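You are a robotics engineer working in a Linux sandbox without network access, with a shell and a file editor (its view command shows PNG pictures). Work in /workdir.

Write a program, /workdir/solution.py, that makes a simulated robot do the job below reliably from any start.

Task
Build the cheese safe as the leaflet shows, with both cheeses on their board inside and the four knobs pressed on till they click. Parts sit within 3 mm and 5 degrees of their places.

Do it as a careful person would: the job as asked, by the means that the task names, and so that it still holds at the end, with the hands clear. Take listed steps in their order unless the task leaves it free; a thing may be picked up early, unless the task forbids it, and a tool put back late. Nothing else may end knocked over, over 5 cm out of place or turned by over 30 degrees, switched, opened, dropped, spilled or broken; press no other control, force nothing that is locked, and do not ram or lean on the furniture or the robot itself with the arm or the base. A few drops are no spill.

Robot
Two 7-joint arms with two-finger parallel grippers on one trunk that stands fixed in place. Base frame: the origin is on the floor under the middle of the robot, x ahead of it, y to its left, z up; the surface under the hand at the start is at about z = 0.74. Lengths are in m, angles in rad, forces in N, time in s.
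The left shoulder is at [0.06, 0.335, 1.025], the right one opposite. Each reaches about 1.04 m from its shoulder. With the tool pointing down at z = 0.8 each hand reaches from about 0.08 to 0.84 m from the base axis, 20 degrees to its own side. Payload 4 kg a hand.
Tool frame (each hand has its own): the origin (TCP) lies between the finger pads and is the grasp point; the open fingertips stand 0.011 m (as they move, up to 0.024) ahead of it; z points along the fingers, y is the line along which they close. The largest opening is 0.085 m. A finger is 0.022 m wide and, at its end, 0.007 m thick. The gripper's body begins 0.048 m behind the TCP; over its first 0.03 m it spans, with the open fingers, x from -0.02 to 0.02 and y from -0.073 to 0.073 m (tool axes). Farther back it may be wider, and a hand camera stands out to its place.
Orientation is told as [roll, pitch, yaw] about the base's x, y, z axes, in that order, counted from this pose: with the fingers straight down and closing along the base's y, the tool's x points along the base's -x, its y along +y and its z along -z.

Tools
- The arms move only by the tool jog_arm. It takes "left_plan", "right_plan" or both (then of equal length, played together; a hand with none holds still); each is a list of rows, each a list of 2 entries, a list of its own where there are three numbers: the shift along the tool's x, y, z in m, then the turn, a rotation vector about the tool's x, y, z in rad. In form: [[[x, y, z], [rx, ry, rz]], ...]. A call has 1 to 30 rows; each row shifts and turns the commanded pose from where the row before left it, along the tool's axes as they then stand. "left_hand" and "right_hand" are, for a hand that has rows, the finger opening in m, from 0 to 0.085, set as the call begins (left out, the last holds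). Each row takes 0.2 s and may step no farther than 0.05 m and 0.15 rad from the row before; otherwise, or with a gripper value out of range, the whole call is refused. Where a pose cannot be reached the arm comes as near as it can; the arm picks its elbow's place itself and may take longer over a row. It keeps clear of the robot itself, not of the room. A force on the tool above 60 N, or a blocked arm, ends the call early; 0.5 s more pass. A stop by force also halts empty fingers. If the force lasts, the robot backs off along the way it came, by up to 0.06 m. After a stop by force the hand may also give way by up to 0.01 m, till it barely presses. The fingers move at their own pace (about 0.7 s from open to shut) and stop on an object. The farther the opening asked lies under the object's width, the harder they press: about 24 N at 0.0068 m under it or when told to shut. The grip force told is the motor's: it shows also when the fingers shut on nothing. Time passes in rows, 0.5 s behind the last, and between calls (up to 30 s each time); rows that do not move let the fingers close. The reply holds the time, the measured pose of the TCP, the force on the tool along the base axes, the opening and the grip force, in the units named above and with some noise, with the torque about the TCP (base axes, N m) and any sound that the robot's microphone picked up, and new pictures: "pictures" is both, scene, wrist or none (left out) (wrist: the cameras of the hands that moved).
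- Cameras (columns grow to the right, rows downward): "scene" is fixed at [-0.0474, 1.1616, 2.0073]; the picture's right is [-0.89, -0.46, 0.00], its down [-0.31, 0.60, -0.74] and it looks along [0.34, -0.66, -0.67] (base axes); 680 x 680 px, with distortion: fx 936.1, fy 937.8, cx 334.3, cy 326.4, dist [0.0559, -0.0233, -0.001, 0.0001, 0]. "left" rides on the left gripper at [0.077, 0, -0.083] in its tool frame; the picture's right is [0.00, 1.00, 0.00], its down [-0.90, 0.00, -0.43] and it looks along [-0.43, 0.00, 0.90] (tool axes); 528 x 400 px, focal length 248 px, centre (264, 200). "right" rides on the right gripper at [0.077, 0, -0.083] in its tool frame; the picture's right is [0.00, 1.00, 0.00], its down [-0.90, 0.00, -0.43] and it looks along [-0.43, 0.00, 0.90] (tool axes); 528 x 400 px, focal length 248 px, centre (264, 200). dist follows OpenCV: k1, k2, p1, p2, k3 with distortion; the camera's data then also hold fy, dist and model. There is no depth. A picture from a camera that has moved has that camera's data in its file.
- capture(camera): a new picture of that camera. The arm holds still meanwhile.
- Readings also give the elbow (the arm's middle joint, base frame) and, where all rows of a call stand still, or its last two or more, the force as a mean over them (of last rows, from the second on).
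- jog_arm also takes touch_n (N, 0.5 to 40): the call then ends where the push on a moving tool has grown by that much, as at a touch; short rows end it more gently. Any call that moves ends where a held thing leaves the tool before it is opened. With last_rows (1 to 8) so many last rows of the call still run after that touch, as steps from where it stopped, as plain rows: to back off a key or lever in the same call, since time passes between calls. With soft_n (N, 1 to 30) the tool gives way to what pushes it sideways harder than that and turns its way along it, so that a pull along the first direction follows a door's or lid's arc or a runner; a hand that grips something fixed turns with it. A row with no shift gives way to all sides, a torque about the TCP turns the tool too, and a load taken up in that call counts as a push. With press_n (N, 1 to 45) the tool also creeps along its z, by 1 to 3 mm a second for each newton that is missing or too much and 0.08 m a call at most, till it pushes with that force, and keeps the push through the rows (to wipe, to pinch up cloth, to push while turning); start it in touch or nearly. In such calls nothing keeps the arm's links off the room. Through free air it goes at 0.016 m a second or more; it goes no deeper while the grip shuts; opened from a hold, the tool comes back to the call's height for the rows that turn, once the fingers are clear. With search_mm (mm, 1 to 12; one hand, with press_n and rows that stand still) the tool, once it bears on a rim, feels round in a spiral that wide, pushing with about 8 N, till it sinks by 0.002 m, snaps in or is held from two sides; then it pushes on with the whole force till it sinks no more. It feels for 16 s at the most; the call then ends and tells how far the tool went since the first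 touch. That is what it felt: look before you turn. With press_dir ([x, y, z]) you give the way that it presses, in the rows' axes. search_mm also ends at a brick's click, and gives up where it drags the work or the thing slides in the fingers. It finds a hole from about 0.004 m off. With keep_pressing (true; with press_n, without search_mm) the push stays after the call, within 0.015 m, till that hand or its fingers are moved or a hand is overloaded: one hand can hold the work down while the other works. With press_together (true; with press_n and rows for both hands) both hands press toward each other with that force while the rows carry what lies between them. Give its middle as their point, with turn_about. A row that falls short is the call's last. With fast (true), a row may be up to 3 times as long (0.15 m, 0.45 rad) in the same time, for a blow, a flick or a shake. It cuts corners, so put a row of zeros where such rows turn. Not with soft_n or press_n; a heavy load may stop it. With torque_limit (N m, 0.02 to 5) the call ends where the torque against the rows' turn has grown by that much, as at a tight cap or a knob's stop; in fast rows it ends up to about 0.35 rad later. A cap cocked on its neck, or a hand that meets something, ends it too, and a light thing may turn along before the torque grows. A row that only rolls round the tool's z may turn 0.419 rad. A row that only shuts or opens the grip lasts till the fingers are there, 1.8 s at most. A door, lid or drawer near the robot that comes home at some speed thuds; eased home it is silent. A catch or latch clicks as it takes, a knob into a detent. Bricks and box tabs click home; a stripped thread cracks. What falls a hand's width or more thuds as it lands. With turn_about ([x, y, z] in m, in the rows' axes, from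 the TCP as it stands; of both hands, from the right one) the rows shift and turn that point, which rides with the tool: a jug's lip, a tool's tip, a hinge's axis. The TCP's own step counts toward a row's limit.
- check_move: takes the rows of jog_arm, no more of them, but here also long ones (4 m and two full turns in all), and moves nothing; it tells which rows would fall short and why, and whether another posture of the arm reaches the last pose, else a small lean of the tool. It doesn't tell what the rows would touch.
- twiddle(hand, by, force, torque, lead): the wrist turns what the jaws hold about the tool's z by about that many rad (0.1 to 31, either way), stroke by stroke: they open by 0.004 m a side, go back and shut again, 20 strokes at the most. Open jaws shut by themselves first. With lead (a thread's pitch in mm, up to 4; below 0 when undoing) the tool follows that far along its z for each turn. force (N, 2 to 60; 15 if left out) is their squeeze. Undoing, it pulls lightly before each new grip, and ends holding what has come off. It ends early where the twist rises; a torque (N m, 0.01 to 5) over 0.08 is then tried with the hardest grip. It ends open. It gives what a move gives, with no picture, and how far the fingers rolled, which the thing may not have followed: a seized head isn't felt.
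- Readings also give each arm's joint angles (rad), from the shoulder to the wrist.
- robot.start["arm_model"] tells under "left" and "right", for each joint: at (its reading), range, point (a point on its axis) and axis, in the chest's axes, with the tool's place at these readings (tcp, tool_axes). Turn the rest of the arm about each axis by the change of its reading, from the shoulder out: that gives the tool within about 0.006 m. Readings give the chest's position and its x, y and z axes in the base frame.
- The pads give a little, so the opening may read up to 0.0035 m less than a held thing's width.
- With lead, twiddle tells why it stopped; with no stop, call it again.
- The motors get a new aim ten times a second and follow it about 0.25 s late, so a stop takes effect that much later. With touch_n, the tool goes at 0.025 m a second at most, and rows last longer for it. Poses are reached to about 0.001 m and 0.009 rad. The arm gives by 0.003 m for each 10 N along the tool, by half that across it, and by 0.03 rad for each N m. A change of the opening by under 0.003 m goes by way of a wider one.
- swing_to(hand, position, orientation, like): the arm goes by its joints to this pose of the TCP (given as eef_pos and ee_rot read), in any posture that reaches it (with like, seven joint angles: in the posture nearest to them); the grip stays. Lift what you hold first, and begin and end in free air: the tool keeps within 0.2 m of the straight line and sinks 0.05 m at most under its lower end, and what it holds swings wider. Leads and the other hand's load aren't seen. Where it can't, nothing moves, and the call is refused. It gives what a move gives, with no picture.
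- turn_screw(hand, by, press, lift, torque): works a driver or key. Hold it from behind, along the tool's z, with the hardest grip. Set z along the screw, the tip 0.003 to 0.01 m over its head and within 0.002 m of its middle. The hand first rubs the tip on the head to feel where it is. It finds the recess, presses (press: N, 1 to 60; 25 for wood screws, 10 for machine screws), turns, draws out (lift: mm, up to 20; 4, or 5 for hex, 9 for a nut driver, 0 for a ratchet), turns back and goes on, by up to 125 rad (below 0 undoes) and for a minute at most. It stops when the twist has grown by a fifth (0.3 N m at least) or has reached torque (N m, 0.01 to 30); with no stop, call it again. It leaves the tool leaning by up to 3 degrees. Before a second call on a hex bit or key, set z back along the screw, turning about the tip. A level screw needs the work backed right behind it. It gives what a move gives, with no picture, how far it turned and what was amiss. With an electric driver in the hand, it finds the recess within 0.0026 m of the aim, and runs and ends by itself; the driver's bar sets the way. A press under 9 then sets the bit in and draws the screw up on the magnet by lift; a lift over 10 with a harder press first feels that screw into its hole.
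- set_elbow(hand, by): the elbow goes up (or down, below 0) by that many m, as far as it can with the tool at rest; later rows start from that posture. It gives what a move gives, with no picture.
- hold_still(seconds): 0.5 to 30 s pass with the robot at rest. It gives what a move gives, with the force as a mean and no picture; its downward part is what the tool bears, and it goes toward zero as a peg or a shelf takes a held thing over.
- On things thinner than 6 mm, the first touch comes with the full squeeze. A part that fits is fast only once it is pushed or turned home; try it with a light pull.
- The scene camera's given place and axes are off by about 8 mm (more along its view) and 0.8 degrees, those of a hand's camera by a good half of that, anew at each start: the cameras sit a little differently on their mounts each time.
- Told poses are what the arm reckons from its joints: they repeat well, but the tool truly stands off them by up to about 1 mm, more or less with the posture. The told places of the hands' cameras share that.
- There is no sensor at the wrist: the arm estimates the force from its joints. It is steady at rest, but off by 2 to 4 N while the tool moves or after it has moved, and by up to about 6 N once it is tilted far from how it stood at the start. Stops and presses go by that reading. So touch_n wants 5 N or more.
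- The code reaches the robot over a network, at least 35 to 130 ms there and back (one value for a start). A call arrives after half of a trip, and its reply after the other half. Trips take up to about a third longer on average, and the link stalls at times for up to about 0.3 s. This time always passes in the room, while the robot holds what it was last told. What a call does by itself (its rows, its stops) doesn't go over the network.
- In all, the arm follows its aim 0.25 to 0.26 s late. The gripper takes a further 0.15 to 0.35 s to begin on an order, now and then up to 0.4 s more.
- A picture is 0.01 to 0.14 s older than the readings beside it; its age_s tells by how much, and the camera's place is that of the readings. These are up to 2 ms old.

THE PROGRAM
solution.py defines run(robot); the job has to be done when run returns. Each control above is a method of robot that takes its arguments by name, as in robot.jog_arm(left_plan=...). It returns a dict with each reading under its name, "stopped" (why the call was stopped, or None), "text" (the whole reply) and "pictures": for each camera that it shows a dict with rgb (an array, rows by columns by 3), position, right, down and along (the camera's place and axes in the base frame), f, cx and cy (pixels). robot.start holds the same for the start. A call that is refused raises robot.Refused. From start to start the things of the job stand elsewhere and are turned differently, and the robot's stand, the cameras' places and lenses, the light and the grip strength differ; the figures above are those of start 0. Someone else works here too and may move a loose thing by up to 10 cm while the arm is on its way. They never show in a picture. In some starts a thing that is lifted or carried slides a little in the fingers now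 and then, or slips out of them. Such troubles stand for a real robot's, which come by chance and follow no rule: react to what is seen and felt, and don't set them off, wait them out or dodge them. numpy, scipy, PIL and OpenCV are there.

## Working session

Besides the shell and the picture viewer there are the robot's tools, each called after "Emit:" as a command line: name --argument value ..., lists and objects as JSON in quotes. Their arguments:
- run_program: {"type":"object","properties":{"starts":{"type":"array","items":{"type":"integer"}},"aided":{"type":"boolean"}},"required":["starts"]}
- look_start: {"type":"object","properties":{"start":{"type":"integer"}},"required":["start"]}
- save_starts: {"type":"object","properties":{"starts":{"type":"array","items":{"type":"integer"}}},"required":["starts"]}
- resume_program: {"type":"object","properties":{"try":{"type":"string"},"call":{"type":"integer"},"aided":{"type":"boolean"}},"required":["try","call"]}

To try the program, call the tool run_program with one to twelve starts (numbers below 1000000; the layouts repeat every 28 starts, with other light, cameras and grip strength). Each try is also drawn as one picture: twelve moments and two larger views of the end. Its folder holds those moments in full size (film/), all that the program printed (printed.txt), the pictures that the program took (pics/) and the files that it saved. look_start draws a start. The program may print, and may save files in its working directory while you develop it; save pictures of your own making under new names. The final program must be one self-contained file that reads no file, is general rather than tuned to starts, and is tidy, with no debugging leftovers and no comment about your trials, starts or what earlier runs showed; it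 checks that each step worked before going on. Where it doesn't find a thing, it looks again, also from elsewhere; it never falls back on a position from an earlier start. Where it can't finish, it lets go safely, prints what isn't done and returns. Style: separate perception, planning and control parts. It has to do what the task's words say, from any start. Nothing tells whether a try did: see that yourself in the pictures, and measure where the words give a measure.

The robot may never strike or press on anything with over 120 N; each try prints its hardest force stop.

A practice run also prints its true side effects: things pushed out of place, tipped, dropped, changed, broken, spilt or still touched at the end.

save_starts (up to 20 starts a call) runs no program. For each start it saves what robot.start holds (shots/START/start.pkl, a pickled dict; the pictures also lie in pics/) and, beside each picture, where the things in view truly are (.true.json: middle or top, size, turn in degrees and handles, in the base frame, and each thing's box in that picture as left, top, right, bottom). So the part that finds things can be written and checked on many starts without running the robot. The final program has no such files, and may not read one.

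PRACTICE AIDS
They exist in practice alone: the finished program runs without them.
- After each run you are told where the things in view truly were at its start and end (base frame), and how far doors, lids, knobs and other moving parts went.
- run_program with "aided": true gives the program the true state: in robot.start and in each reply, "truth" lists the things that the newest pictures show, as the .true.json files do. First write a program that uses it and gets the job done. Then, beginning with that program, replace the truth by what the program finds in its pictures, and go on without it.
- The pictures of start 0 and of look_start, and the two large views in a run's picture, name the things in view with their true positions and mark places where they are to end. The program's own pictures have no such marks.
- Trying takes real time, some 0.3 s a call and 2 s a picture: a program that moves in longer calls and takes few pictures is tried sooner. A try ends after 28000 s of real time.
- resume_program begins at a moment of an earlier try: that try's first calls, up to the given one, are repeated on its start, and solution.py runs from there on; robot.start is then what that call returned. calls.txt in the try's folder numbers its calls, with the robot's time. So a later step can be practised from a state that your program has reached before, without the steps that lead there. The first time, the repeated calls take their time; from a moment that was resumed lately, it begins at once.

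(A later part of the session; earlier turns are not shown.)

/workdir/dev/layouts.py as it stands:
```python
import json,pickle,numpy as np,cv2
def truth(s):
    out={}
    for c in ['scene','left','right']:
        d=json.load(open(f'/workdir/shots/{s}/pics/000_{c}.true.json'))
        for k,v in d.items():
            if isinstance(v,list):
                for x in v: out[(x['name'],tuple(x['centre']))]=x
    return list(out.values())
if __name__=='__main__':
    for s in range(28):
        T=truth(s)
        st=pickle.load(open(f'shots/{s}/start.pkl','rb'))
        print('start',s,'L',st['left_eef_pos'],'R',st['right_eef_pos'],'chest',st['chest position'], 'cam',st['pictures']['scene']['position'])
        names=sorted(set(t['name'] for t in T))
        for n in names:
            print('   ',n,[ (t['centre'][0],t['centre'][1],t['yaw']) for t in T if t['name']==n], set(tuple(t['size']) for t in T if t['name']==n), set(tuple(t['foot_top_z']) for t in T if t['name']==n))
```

View /workdir/dev/sheet0.png

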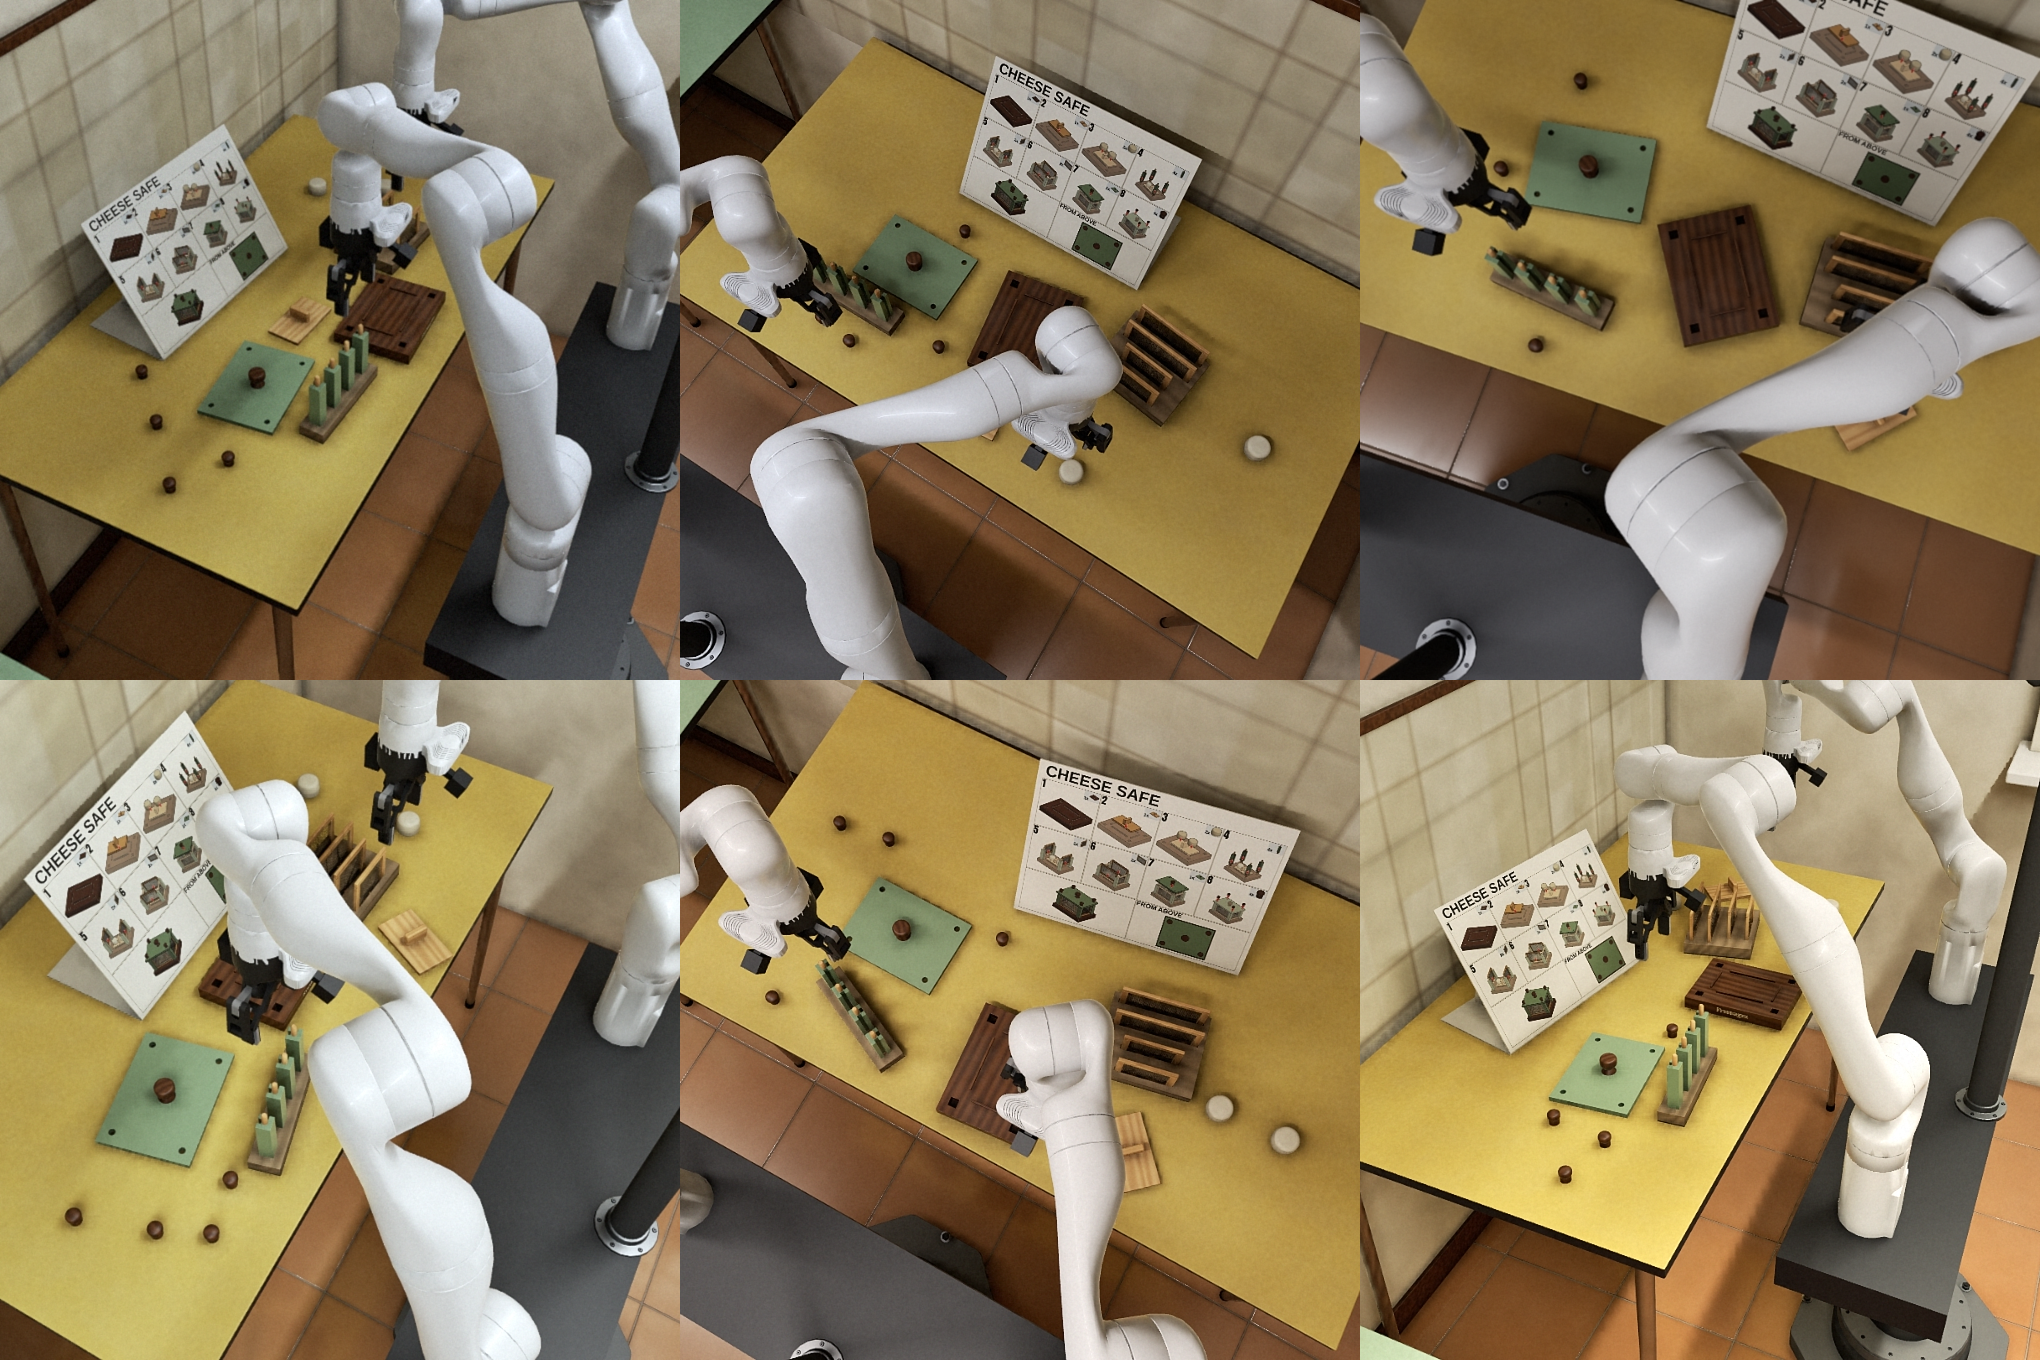

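```bash
cd /workdir; cat > dev/plot_layouts.py <<'E'
import sys; sys.path.insert(0,'/workdir/dev')
from layouts import *
S=350
ims=[]
import collections
rng=collections.defaultdict(list)
for s in range(28):
    im=np.full((280,490,3),255,np.uint8)
    def px(x,y): return (int((0.6-y)*S),int((1.05-x)*S))
    for t in truth(s):
        c=t['centre'];a=np.radians(t['yaw']);R=np.array([[np.cos(a),-np.sin(a)],[np.sin(a),np.cos(a)]])
        P=[px(*(np.array(c[:2])+R@(np.array(q)*t['size'][:2])/2)) for q in [(1,1),(1,-1),(-1,-1),(-1,1)]]
        col={'cheese safe base':(0,0,200),'cheese safe roof':(0,160,0),'cheese board':(0,160,230)}.get(t['name'],(0,0,0))
        cv2.polylines(im,[np.array(P)],True,col,1)
        rng[t['name']].append(c[:2]+[t['yaw']]+t['foot_top_z']+t['size'])
    cv2.putText(im,str(s),(5,20),0,0.7,(0,0,0),2)
    cv2.line(im,px(0.3,0),px(1.0,0),(200,200,200));cv2.line(im,px(0.6,-.8),px(0.6,.6),(200,200,200));cv2.rectangle(im,(0,0),(489,279),(0,0,0))
    ims.append(im)
cv2.imwrite('/workdir/dev/layouts.png',np.vstack([np.hstack(ims[i:i+4]) for i in range(0,28,4)]))
for k,v in rng.items():
    v=np.array(v);print(k,len(v),v.min(0),v.max(0))
E
python3 dev/plot_layouts.py
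cat > solution.py <<'E'
import numpy as np, cv2, pickle
from scipy.spatial.transform import Rotation as Rot
R0=np.diag([-1.,1,-1])
def rot(rpy): return Rot.from_euler('xyz',rpy).as_matrix()@R0
class Arm:
    def __init__(s,robot,side):
        s.r=robot;s.side=side;s.p=np.array(robot.start[side+'_eef_pos']);s.R=rot(robot.start[side+'_ee_rot'])
    def go(s,p,rpy,**kw):
        R=rot(rpy);p=np.array(p,float)
        rv=Rot.from_matrix(s.R.T@R).as_rotvec()
        n=int(max(np.ceil(np.linalg.norm(p-s.p)/0.045),np.ceil(np.linalg.norm(rv)/0.14),1))
        rows=[];Rc=s.R.copy();d=(p-s.p)/n
        for i in range(n):
            rows.append([list(Rc.T@d),list(rv/n)]);Rc=Rc@Rot.from_rotvec(rv/n).as_matrix()
        out=s.r.jog_arm(**{s.side+'_plan':rows},**kw)
        s.p=p;s.R=R
        print(s.side,np.round(p,4),out[s.side+'_eef_pos'],out[s.side+'_ee_rot'],out['stopped'])
        return out
def run(robot):
    L=Arm(robot,'left');R=Arm(robot,'right')
    L.go([0.45,0.35,1.05],[0,0,0])
    o=R.go([0.70,-0.12,1.00],[0,-0.35,0],pictures='both')
    print(o['text'])
    print(o.keys(), o['pictures']['right'].keys())
    R.go([0.76,-0.12,0.98],[0,-0.45,0],pictures='wrist')
    R.go([0.80,-0.05,0.97],[0,-0.45,0],pictures='wrist')
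    R.go([0.80,-0.19,0.97],[0,-0.45,0],pictures='wrist')
    R.go([0.52,-0.152,0.88],[0,0,0],pictures='wrist')
    R.go([0.56,-0.152,0.86],[0,0.4,0],pictures='wrist')
    R.go([0.56,-0.38,0.92],[0,0,0],pictures='wrist')
    R.go([0.62,-0.38,0.92],[0,0,1.57],pictures='wrist')
    L.go([0.50,0.1,0.93],[0,0,0],pictures='wrist')
    L.go([0.49,0.17,0.93],[0,0,-1.57],pictures='wrist')
    print(robot.capture(camera='scene')['text'])
E
```

```text
cheese safe base 28 [ 4.42e-01 -2.29e-01 -1.79e+02  7.40e-01  7.74e-01  2.06e-01  1.58e-01
  3.40e-02] [7.48e-01 1.00e-02 1.79e+02 7.40e-01 7.74e-01 2.06e-01 1.58e-01 3.40e-02]
corner post 112 [ 3.86e-01 -3.70e-02 -1.21e+02  7.48e-01  8.75e-01  2.20e-02  2.20e-02
  1.27e-01] [ 5.75e-01  3.15e-01 -6.50e+01  7.48e-01  8.75e-01  2.20e-02  2.20e-02
  1.27e-01]
short gauze panel 56 [ 5.19e-01 -4.74e-01 -1.15e+02  7.48e-01  8.36e-01  1.00e-01  6.00e-03
  8.80e-02] [ 7.45e-01 -2.39e-01 -6.30e+01  7.48e-01  8.36e-01  1.00e-01  6.00e-03
  8.80e-02]
long gauze panel 56 [ 5.97e-01 -4.84e-01 -1.15e+02  7.48e-01  8.36e-01  1.48e-01  6.00e-03
  8.80e-02] [ 8.25e-01 -2.24e-01 -6.30e+01  7.48e-01  8.36e-01  1.48e-01  6.00e-03
  8.80e-02]
cheese board 28 [ 3.99e-01 -5.64e-01 -1.70e+02  7.40e-01  7.76e-01  1.24e-01  7.20e-02
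  3.60e-02] [ 7.64e-01 -7.00e-02  1.77e+02  7.40e-01  7.76e-01  1.24e-01  7.20e-02
  3.60e-02]
small goat cheese 56 [ 3.86e-01 -6.89e-01 -1.61e+02  7.40e-01  7.70e-01  4.50e-02  4.50e-02
  3.00e-02] [ 9.19e-01 -1.59e-01  1.73e+02  7.40e-01  7.70e-01  4.50e-02  4.50e-02
  3.00e-02]
cheese safe roof 28 [ 5.86e-01  4.80e-02 -1.49e+02  7.40e-01  7.82e-01  2.00e-01  1.50e-01
  4.20e-02] [7.94e-01 2.90e-01 1.74e+02 7.40e-01 7.82e-01 2.00e-01 1.50e-01 4.20e-02]
wooden knob 84 [ 3.81e-01 -4.90e-02 -1.79e+02  7.40e-01  7.66e-01  2.30e-02  2.30e-02
  2.60e-02] [9.27e-01 4.68e-01 1.78e+02 7.40e-01 7.66e-01 2.30e-02 2.30e-02 2.60e-02]
```

View /workdir/dev/layouts.png

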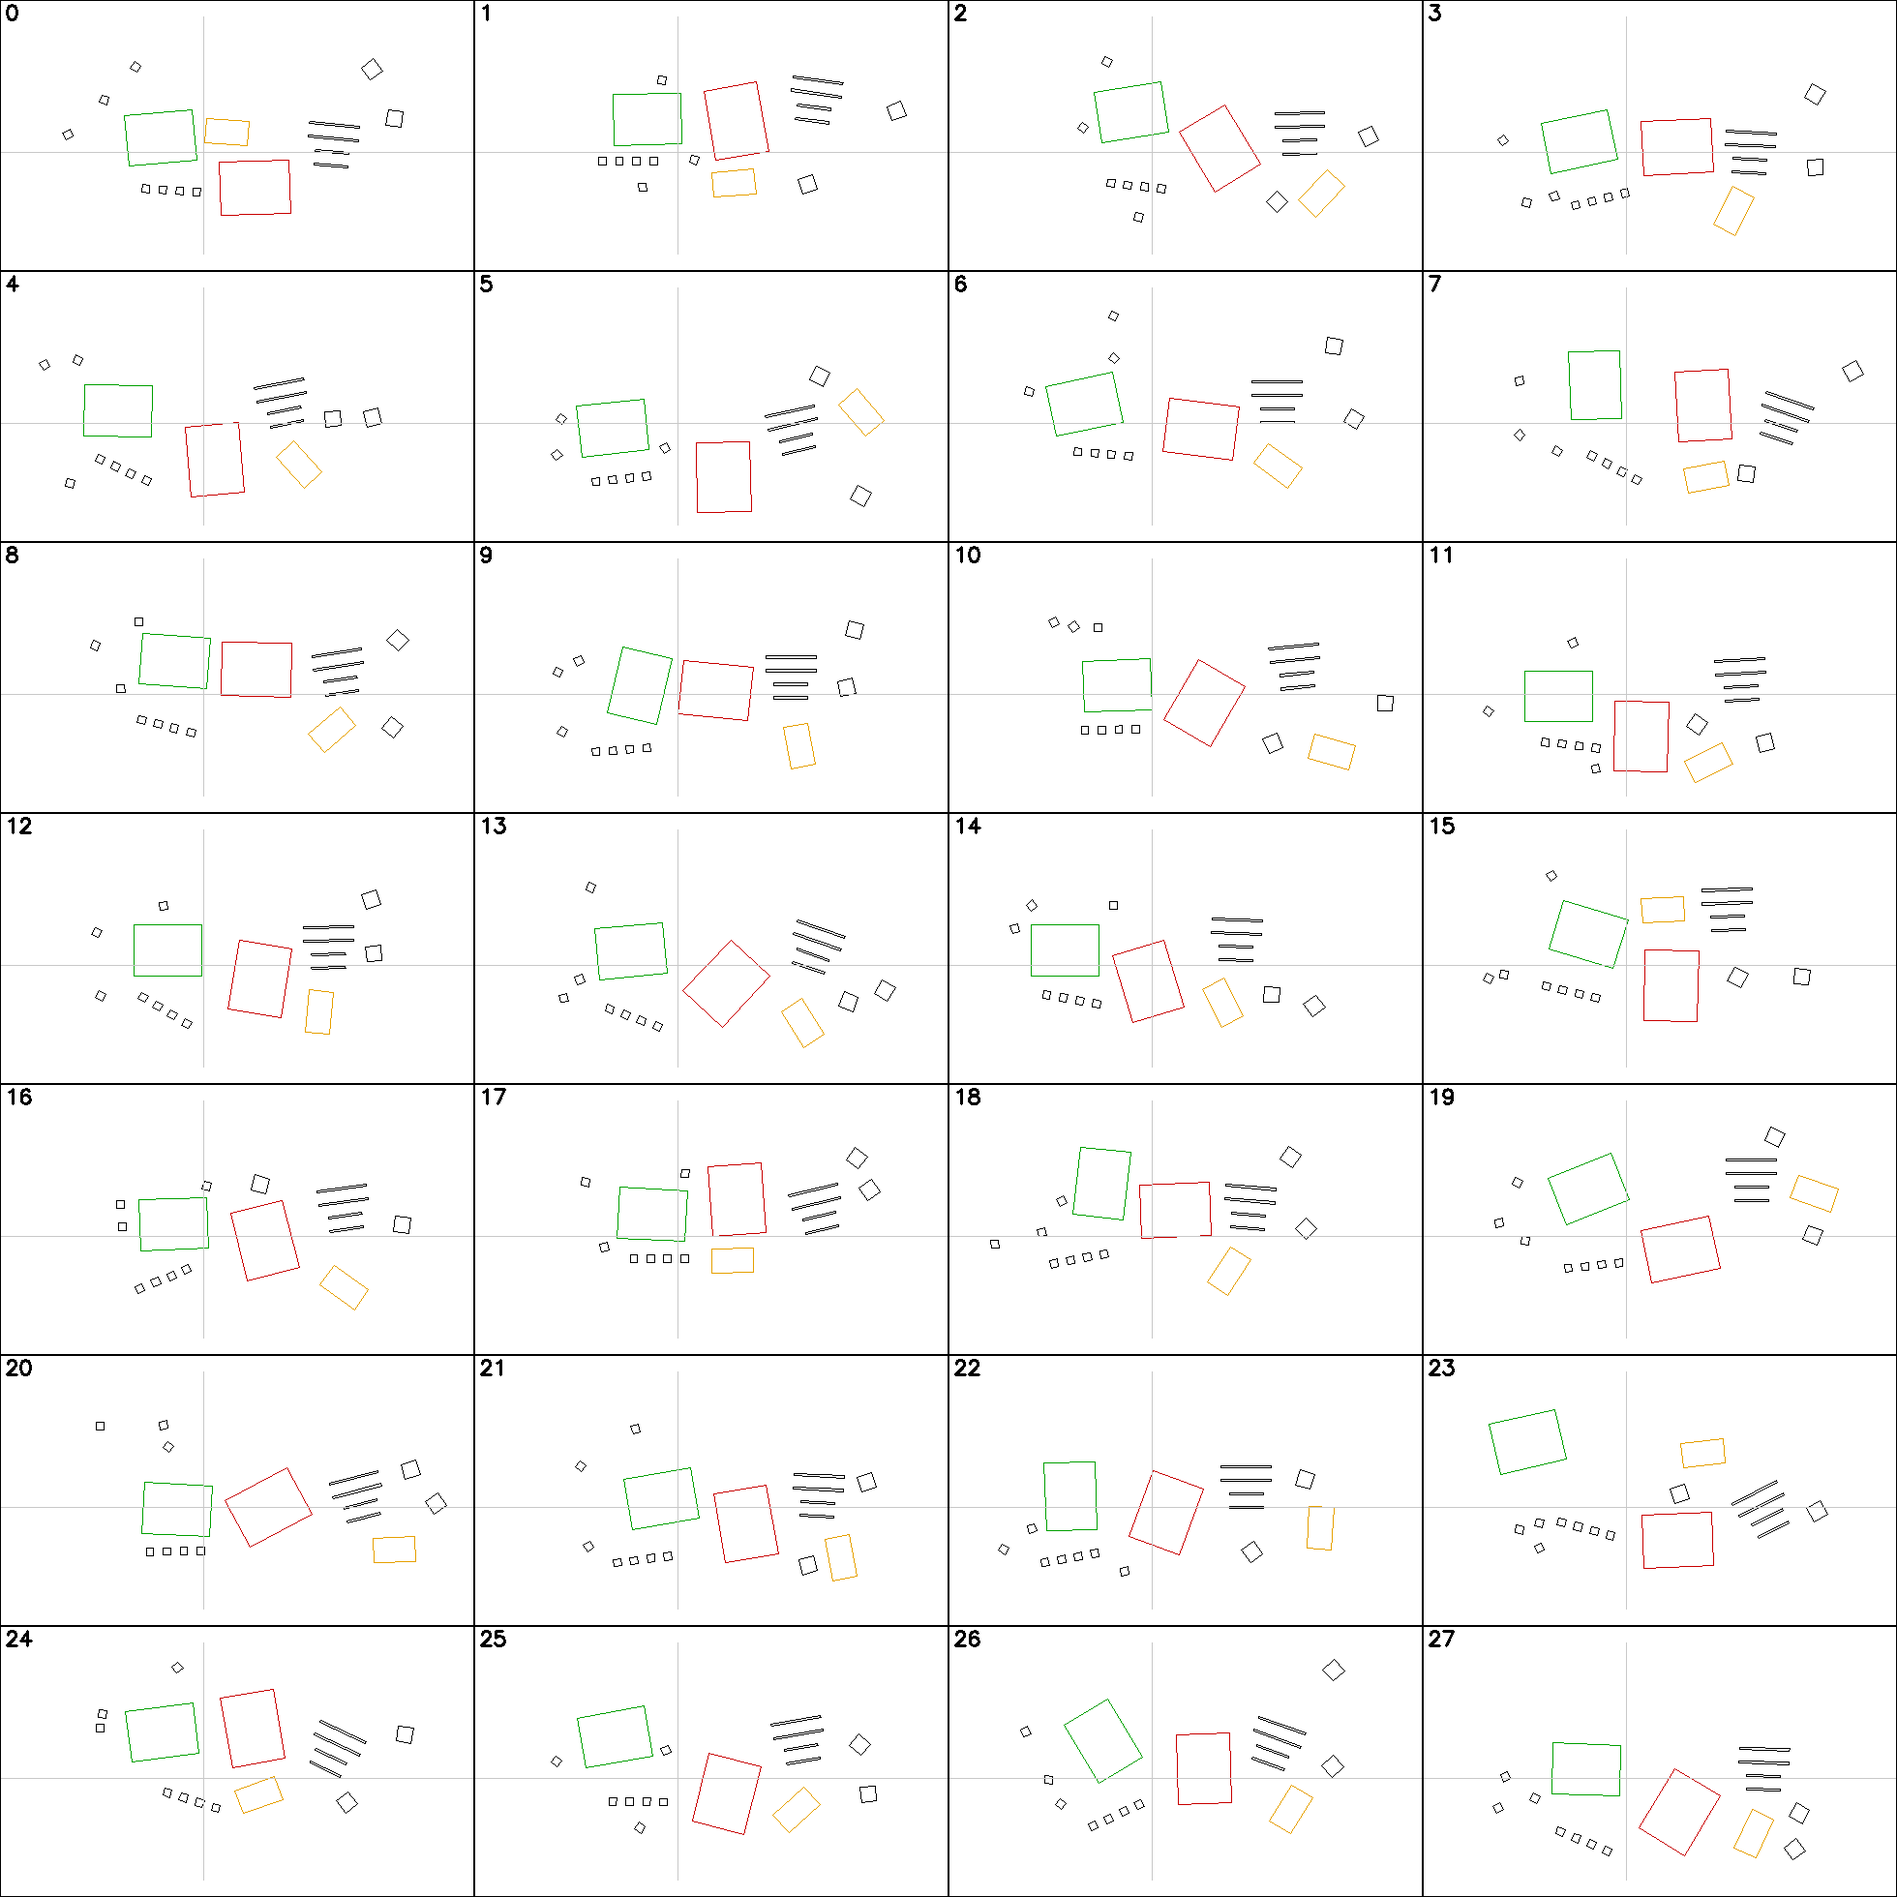

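Emit:
run_program --starts '[0]' --aided true

```text
start 0: the program ran to its end; ended at 24 s after 12 calls; force stops 0; side effects: none; picture: runs/004_start0/film.png
truly, at the start (base frame, m): cheese safe base middle [0.496, -0.152, 0.757], turned -88.0 degrees; corner post middle [0.493, 0.169, 0.811], turned -94.0 degrees; corner post middle [0.489, 0.119, 0.811], turned -94.0 degrees; corner post middle [0.486, 0.069, 0.811], turned -94.0 degrees; corner post middle [0.483, 0.019, 0.811], turned -94.0 degrees; short gauze panel middle [0.561, -0.377, 0.792], turned -95.0 degrees; short gauze panel middle [0.601, -0.381, 0.792], turned -95.0 degrees; long gauze panel middle [0.641, -0.384, 0.792], turned -95.0 degrees; long gauze panel middle [0.681, -0.388, 0.792], turned -95.0 degrees; cheese board middle [0.66, -0.07, 0.758], turned 85.0 degrees; small goat cheese middle [0.845, -0.498, 0.755], turned 128.0 degrees; small goat cheese middle [0.7, -0.565, 0.755], turned 81.0 degrees; cheese safe roof middle [0.643, 0.126, 0.761], turned -85.0 degrees; wooden knob middle [0.852, 0.199, 0.753], turned -37.0 degrees; wooden knob middle [0.755, 0.292, 0.753], turned 162.0 degrees; wooden knob middle [0.653, 0.399, 0.753], turned -153.0 degrees
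truly, at the end (base frame, m): cheese safe base middle [0.496, -0.152, 0.757], turned -88.0 degrees; corner post middle [0.493, 0.169, 0.811], turned -94.0 degrees; corner post middle [0.489, 0.119, 0.811], turned -94.0 degrees; corner post middle [0.486, 0.069, 0.811], turned -94.0 degrees; corner post middle [0.483, 0.019, 0.811], turned -94.0 degrees; short gauze panel middle [0.561, -0.377, 0.792], turned -95.0 degrees; short gauze panel middle [0.601, -0.381, 0.792], turned -95.0 degrees; long gauze panel middle [0.641, -0.384, 0.792], turned -95.0 degrees; long gauze panel middle [0.681, -0.388, 0.792], turned -95.0 degrees; cheese board middle [0.66, -0.07, 0.758], turned 85.0 degrees; small goat cheese middle [0.845, -0.498, 0.755], turned 128.0 degrees; small goat cheese middle [0.7, -0.565, 0.755], turned 81.0 degrees; cheese safe roof middle [0.643, 0.126, 0.761], turned -85.0 degrees; wooden knob middle [0.852, 0.199, 0.753], turned -37.0 degrees; wooden knob middle [0.755, 0.292, 0.753], turned 162.0 degrees; wooden knob middle [0.653, 0.399, 0.753], turned -153.0 degrees
left [0.45 0.35 1.05] [0.4494, 0.3505, 1.0502] [-0.004, 0.002, 0.0] None
right [ 0.7  -0.12  1.  ] [0.7003, -0.121, 0.9997] [-0.002, -0.349, -0.004] None
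time: 4.1
left_eef_pos: [0.4496, 0.35, 1.0497]
left_ee_rot: [0.0, 0.002, 0.0]
left_force: [1.4, -0.4, -0.8]
left_moment: [0.27, 0.25, -0.05]
left_width: 0.0853
left_finger_force: 0.2
left_joint angles: [-0.508, 0.255, -0.583, 1.599, 0.143, 1.333, 3.047]
left_elbow: [0.146, 0.385, 1.4329]
right_eef_pos: [0.7003, -0.121, 0.9997]
right_ee_rot: [-0.002, -0.349, -0.004]
right_force: [-0.9, -0.2, -0.3]
right_moment: [0.06, -0.33, 0.03]
right_width: 0.0853
right_finger_force: 0.0
right_joint angles: [0.033, 0.803, -0.787, 1.061, 0.78, 1.206, 2.377]
right_elbow: [0.3602, -0.327, 1.3201]
right joints allow a turn about the tool's z of: [6.283, -0.698]
chest position: [0.0, 0.0001, 1.0247]
chest axes: [[1.0, 0.0, 0.0], [0.0, 1.0, 0.0], [0.0, 0.0, 1.0]]
dict_keys(['stopped', 'text', 'time', 'left_eef_pos', 'left_ee_rot', 'left_force', 'left_moment', 'left_width', 'left_finger_force', 'left_joint angles', 'left_elbow', 'right_eef_pos', 'right_ee_rot', 'right_force', 'right_moment', 'right_width', 'right_finger_force', 'right_joint angles', 'right_elbow', "right joints allow a turn about the tool's z of", 'chest position', 'chest axes', 'truth', 'pictures']) dict_keys(['position', 'right', 'down', 'along', 'f', 'cx', 'cy', 'age_s', 'rgb'])
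right [ 0.76 -0.12  0.98] [0.7591, -0.1199, 0.9792] [0.0, -0.45, -0.004] None
right [ 0.8  -0.05  0.97] [0.7994, -0.0504, 0.9696] [0.0, -0.449, -0.004] None
right [ 0.8  -0.19  0.97] [0.8001, -0.19, 0.9678] [0.0, -0.449, -0.004] None
right [ 0.52  -0.152  0.88 ] [0.5192, -0.1525, 0.8791] [0.002, -0.004, 0.001] None
right [ 0.56  -0.152  0.86 ] [0.5594, -0.1528, 0.8597] [0.0, 0.4, 0.0] None
right [ 0.56 -0.38  0.92] [0.5594, -0.381, 0.9194] [0.005, -0.002, 0.004] None
right [ 0.62 -0.38  0.92] [0.5868, -0.3799, 0.9193] [-0.002, 0.0, 0.726] None
left [0.5  0.1  0.93] [0.4997, 0.1009, 0.9302] [0.002, 0.0, 0.0] None
left [0.49 0.17 0.93] [0.4905, 0.1625, 0.9304] [0.0, -0.003, -1.379] None
taken
```

```bash
cd /workdir/runs/004_start0; ls . pics; cat calls.txt | cut -c1-200; python3 - <<'E'
import cv2,numpy as np,glob
f=sorted(glob.glob('pics/*_right.png'))
print(f)
ims=[cv2.resize(cv2.rotate(cv2.imread(x),cv2.ROTATE_180),None,fx=2,fy=2,interpolation=cv2.INTER_CUBIC) for x in f[:5]]
cv2.imwrite('/workdir/dev/a.png',np.vstack([np.hstack(ims[-4:-2]),np.hstack(ims[-2:])]))
E
```

```text
.:
calls.txt
film
film.png
pics
printed.txt
solution.py

pics:
000_left.json
000_left.png
000_right.json
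000_right.png
000_scene.json
000_scene.png
002_right.json
002_right.png
002_scene.json
002_scene.png
003_right.json
003_right.png
004_right.json
004_right.png
005_right.json
005_right.png
007_right.json
007_right.png
008_right.json
008_right.png
009_right.json
009_right.png
011_right.json
011_right.png
012_left.json
012_left.png
014_left.json
014_left.png
015_scene.json
015_scene.png
1 1.6 s jog_arm
2 4.1 s jog_arm
3 6.0 s jog_arm
4 7.7 s jog_arm
5 9.8 s jog_arm
6 11.8 s jog_arm
7 13.7 s jog_arm
8 15.5 s jog_arm
9 17.9 s jog_arm
10 20.6 s jog_arm
11 23.7 s jog_arm
12 23.7 s capture
['pics/000_right.png', 'pics/002_right.png', 'pics/003_right.png', 'pics/004_right.png', 'pics/005_right.png', 'pics/007_right.png', 'pics/008_right.png', 'pics/009_right.png', 'pics/011_right.png']
```

View /workdir/dev/a.png

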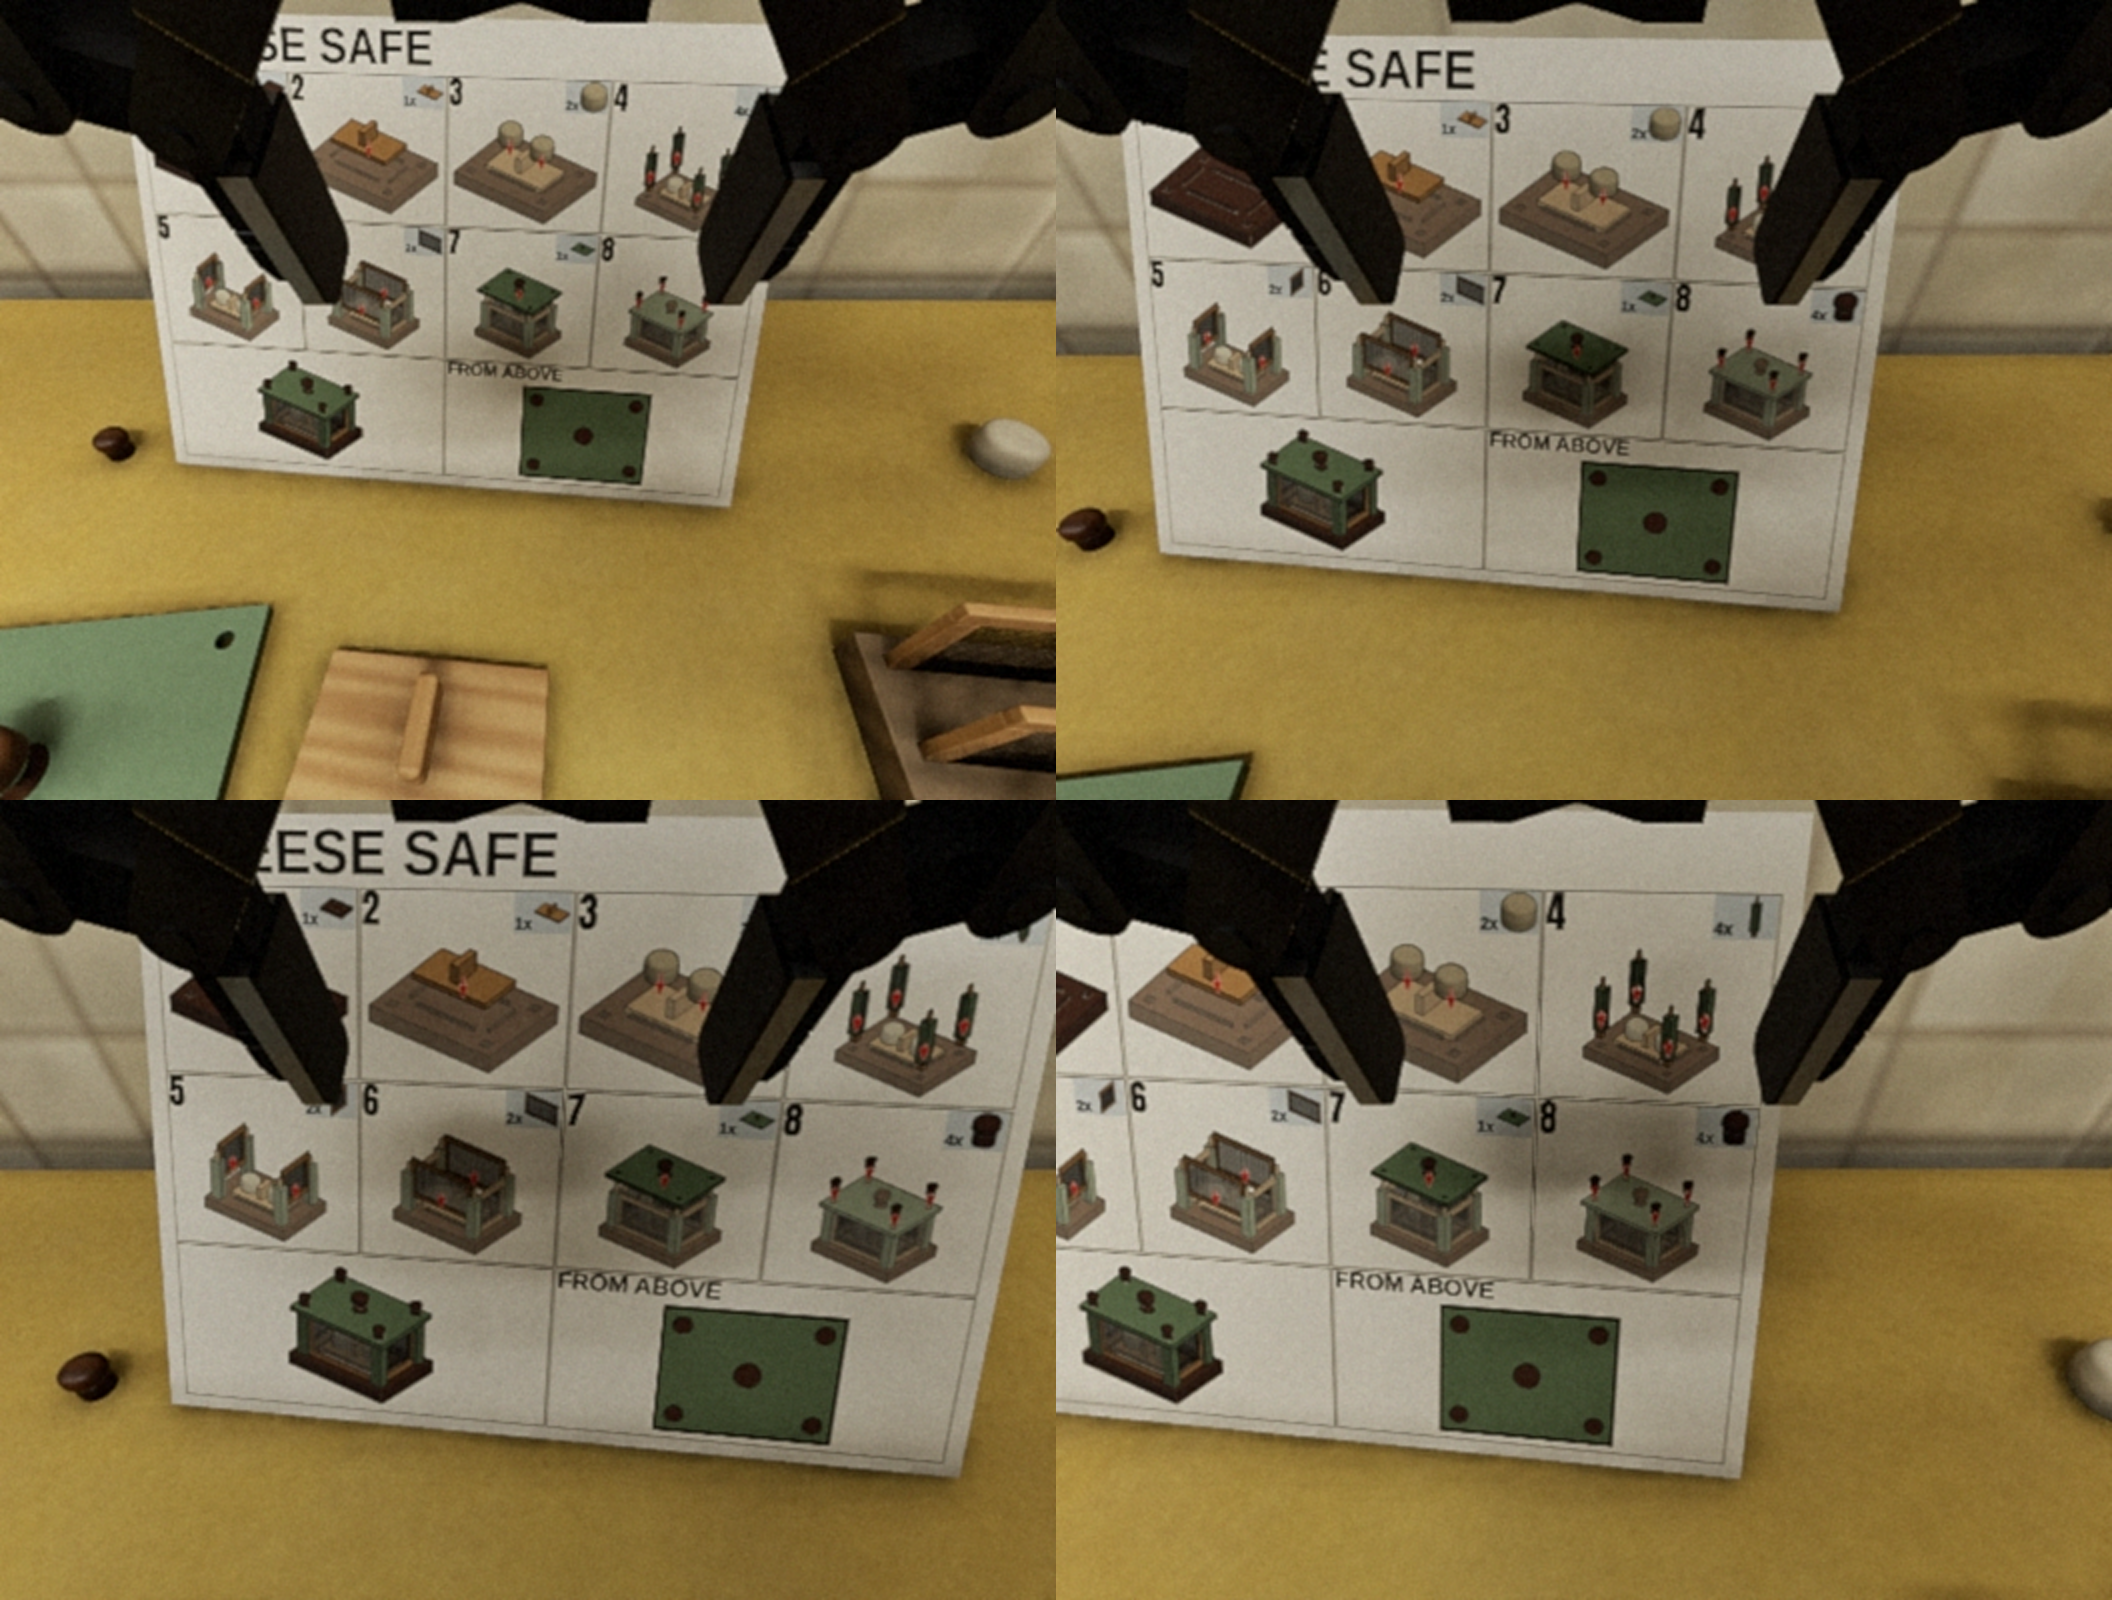

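```bash
cd /workdir/runs/004_start0; python3 - <<'E'
import cv2,numpy as np,glob
f=['007_right','008_right','009_right','011_right','012_left','014_left']
def g(x): 
    im=cv2.imread(f'pics/{x}.png'); im=(255*(im/255.)**0.75).astype(np.uint8)
    return cv2.resize(im,None,fx=2,fy=2,interpolation=cv2.INTER_CUBIC)
ims=[g(x) for x in f]
cv2.imwrite('/workdir/dev/a.png',np.vstack([np.hstack(ims[0:2]),np.hstack(ims[2:4])]))
cv2.imwrite('/workdir/dev/b.png',np.hstack(ims[4:6]))
E
```

```text
(no output)
```

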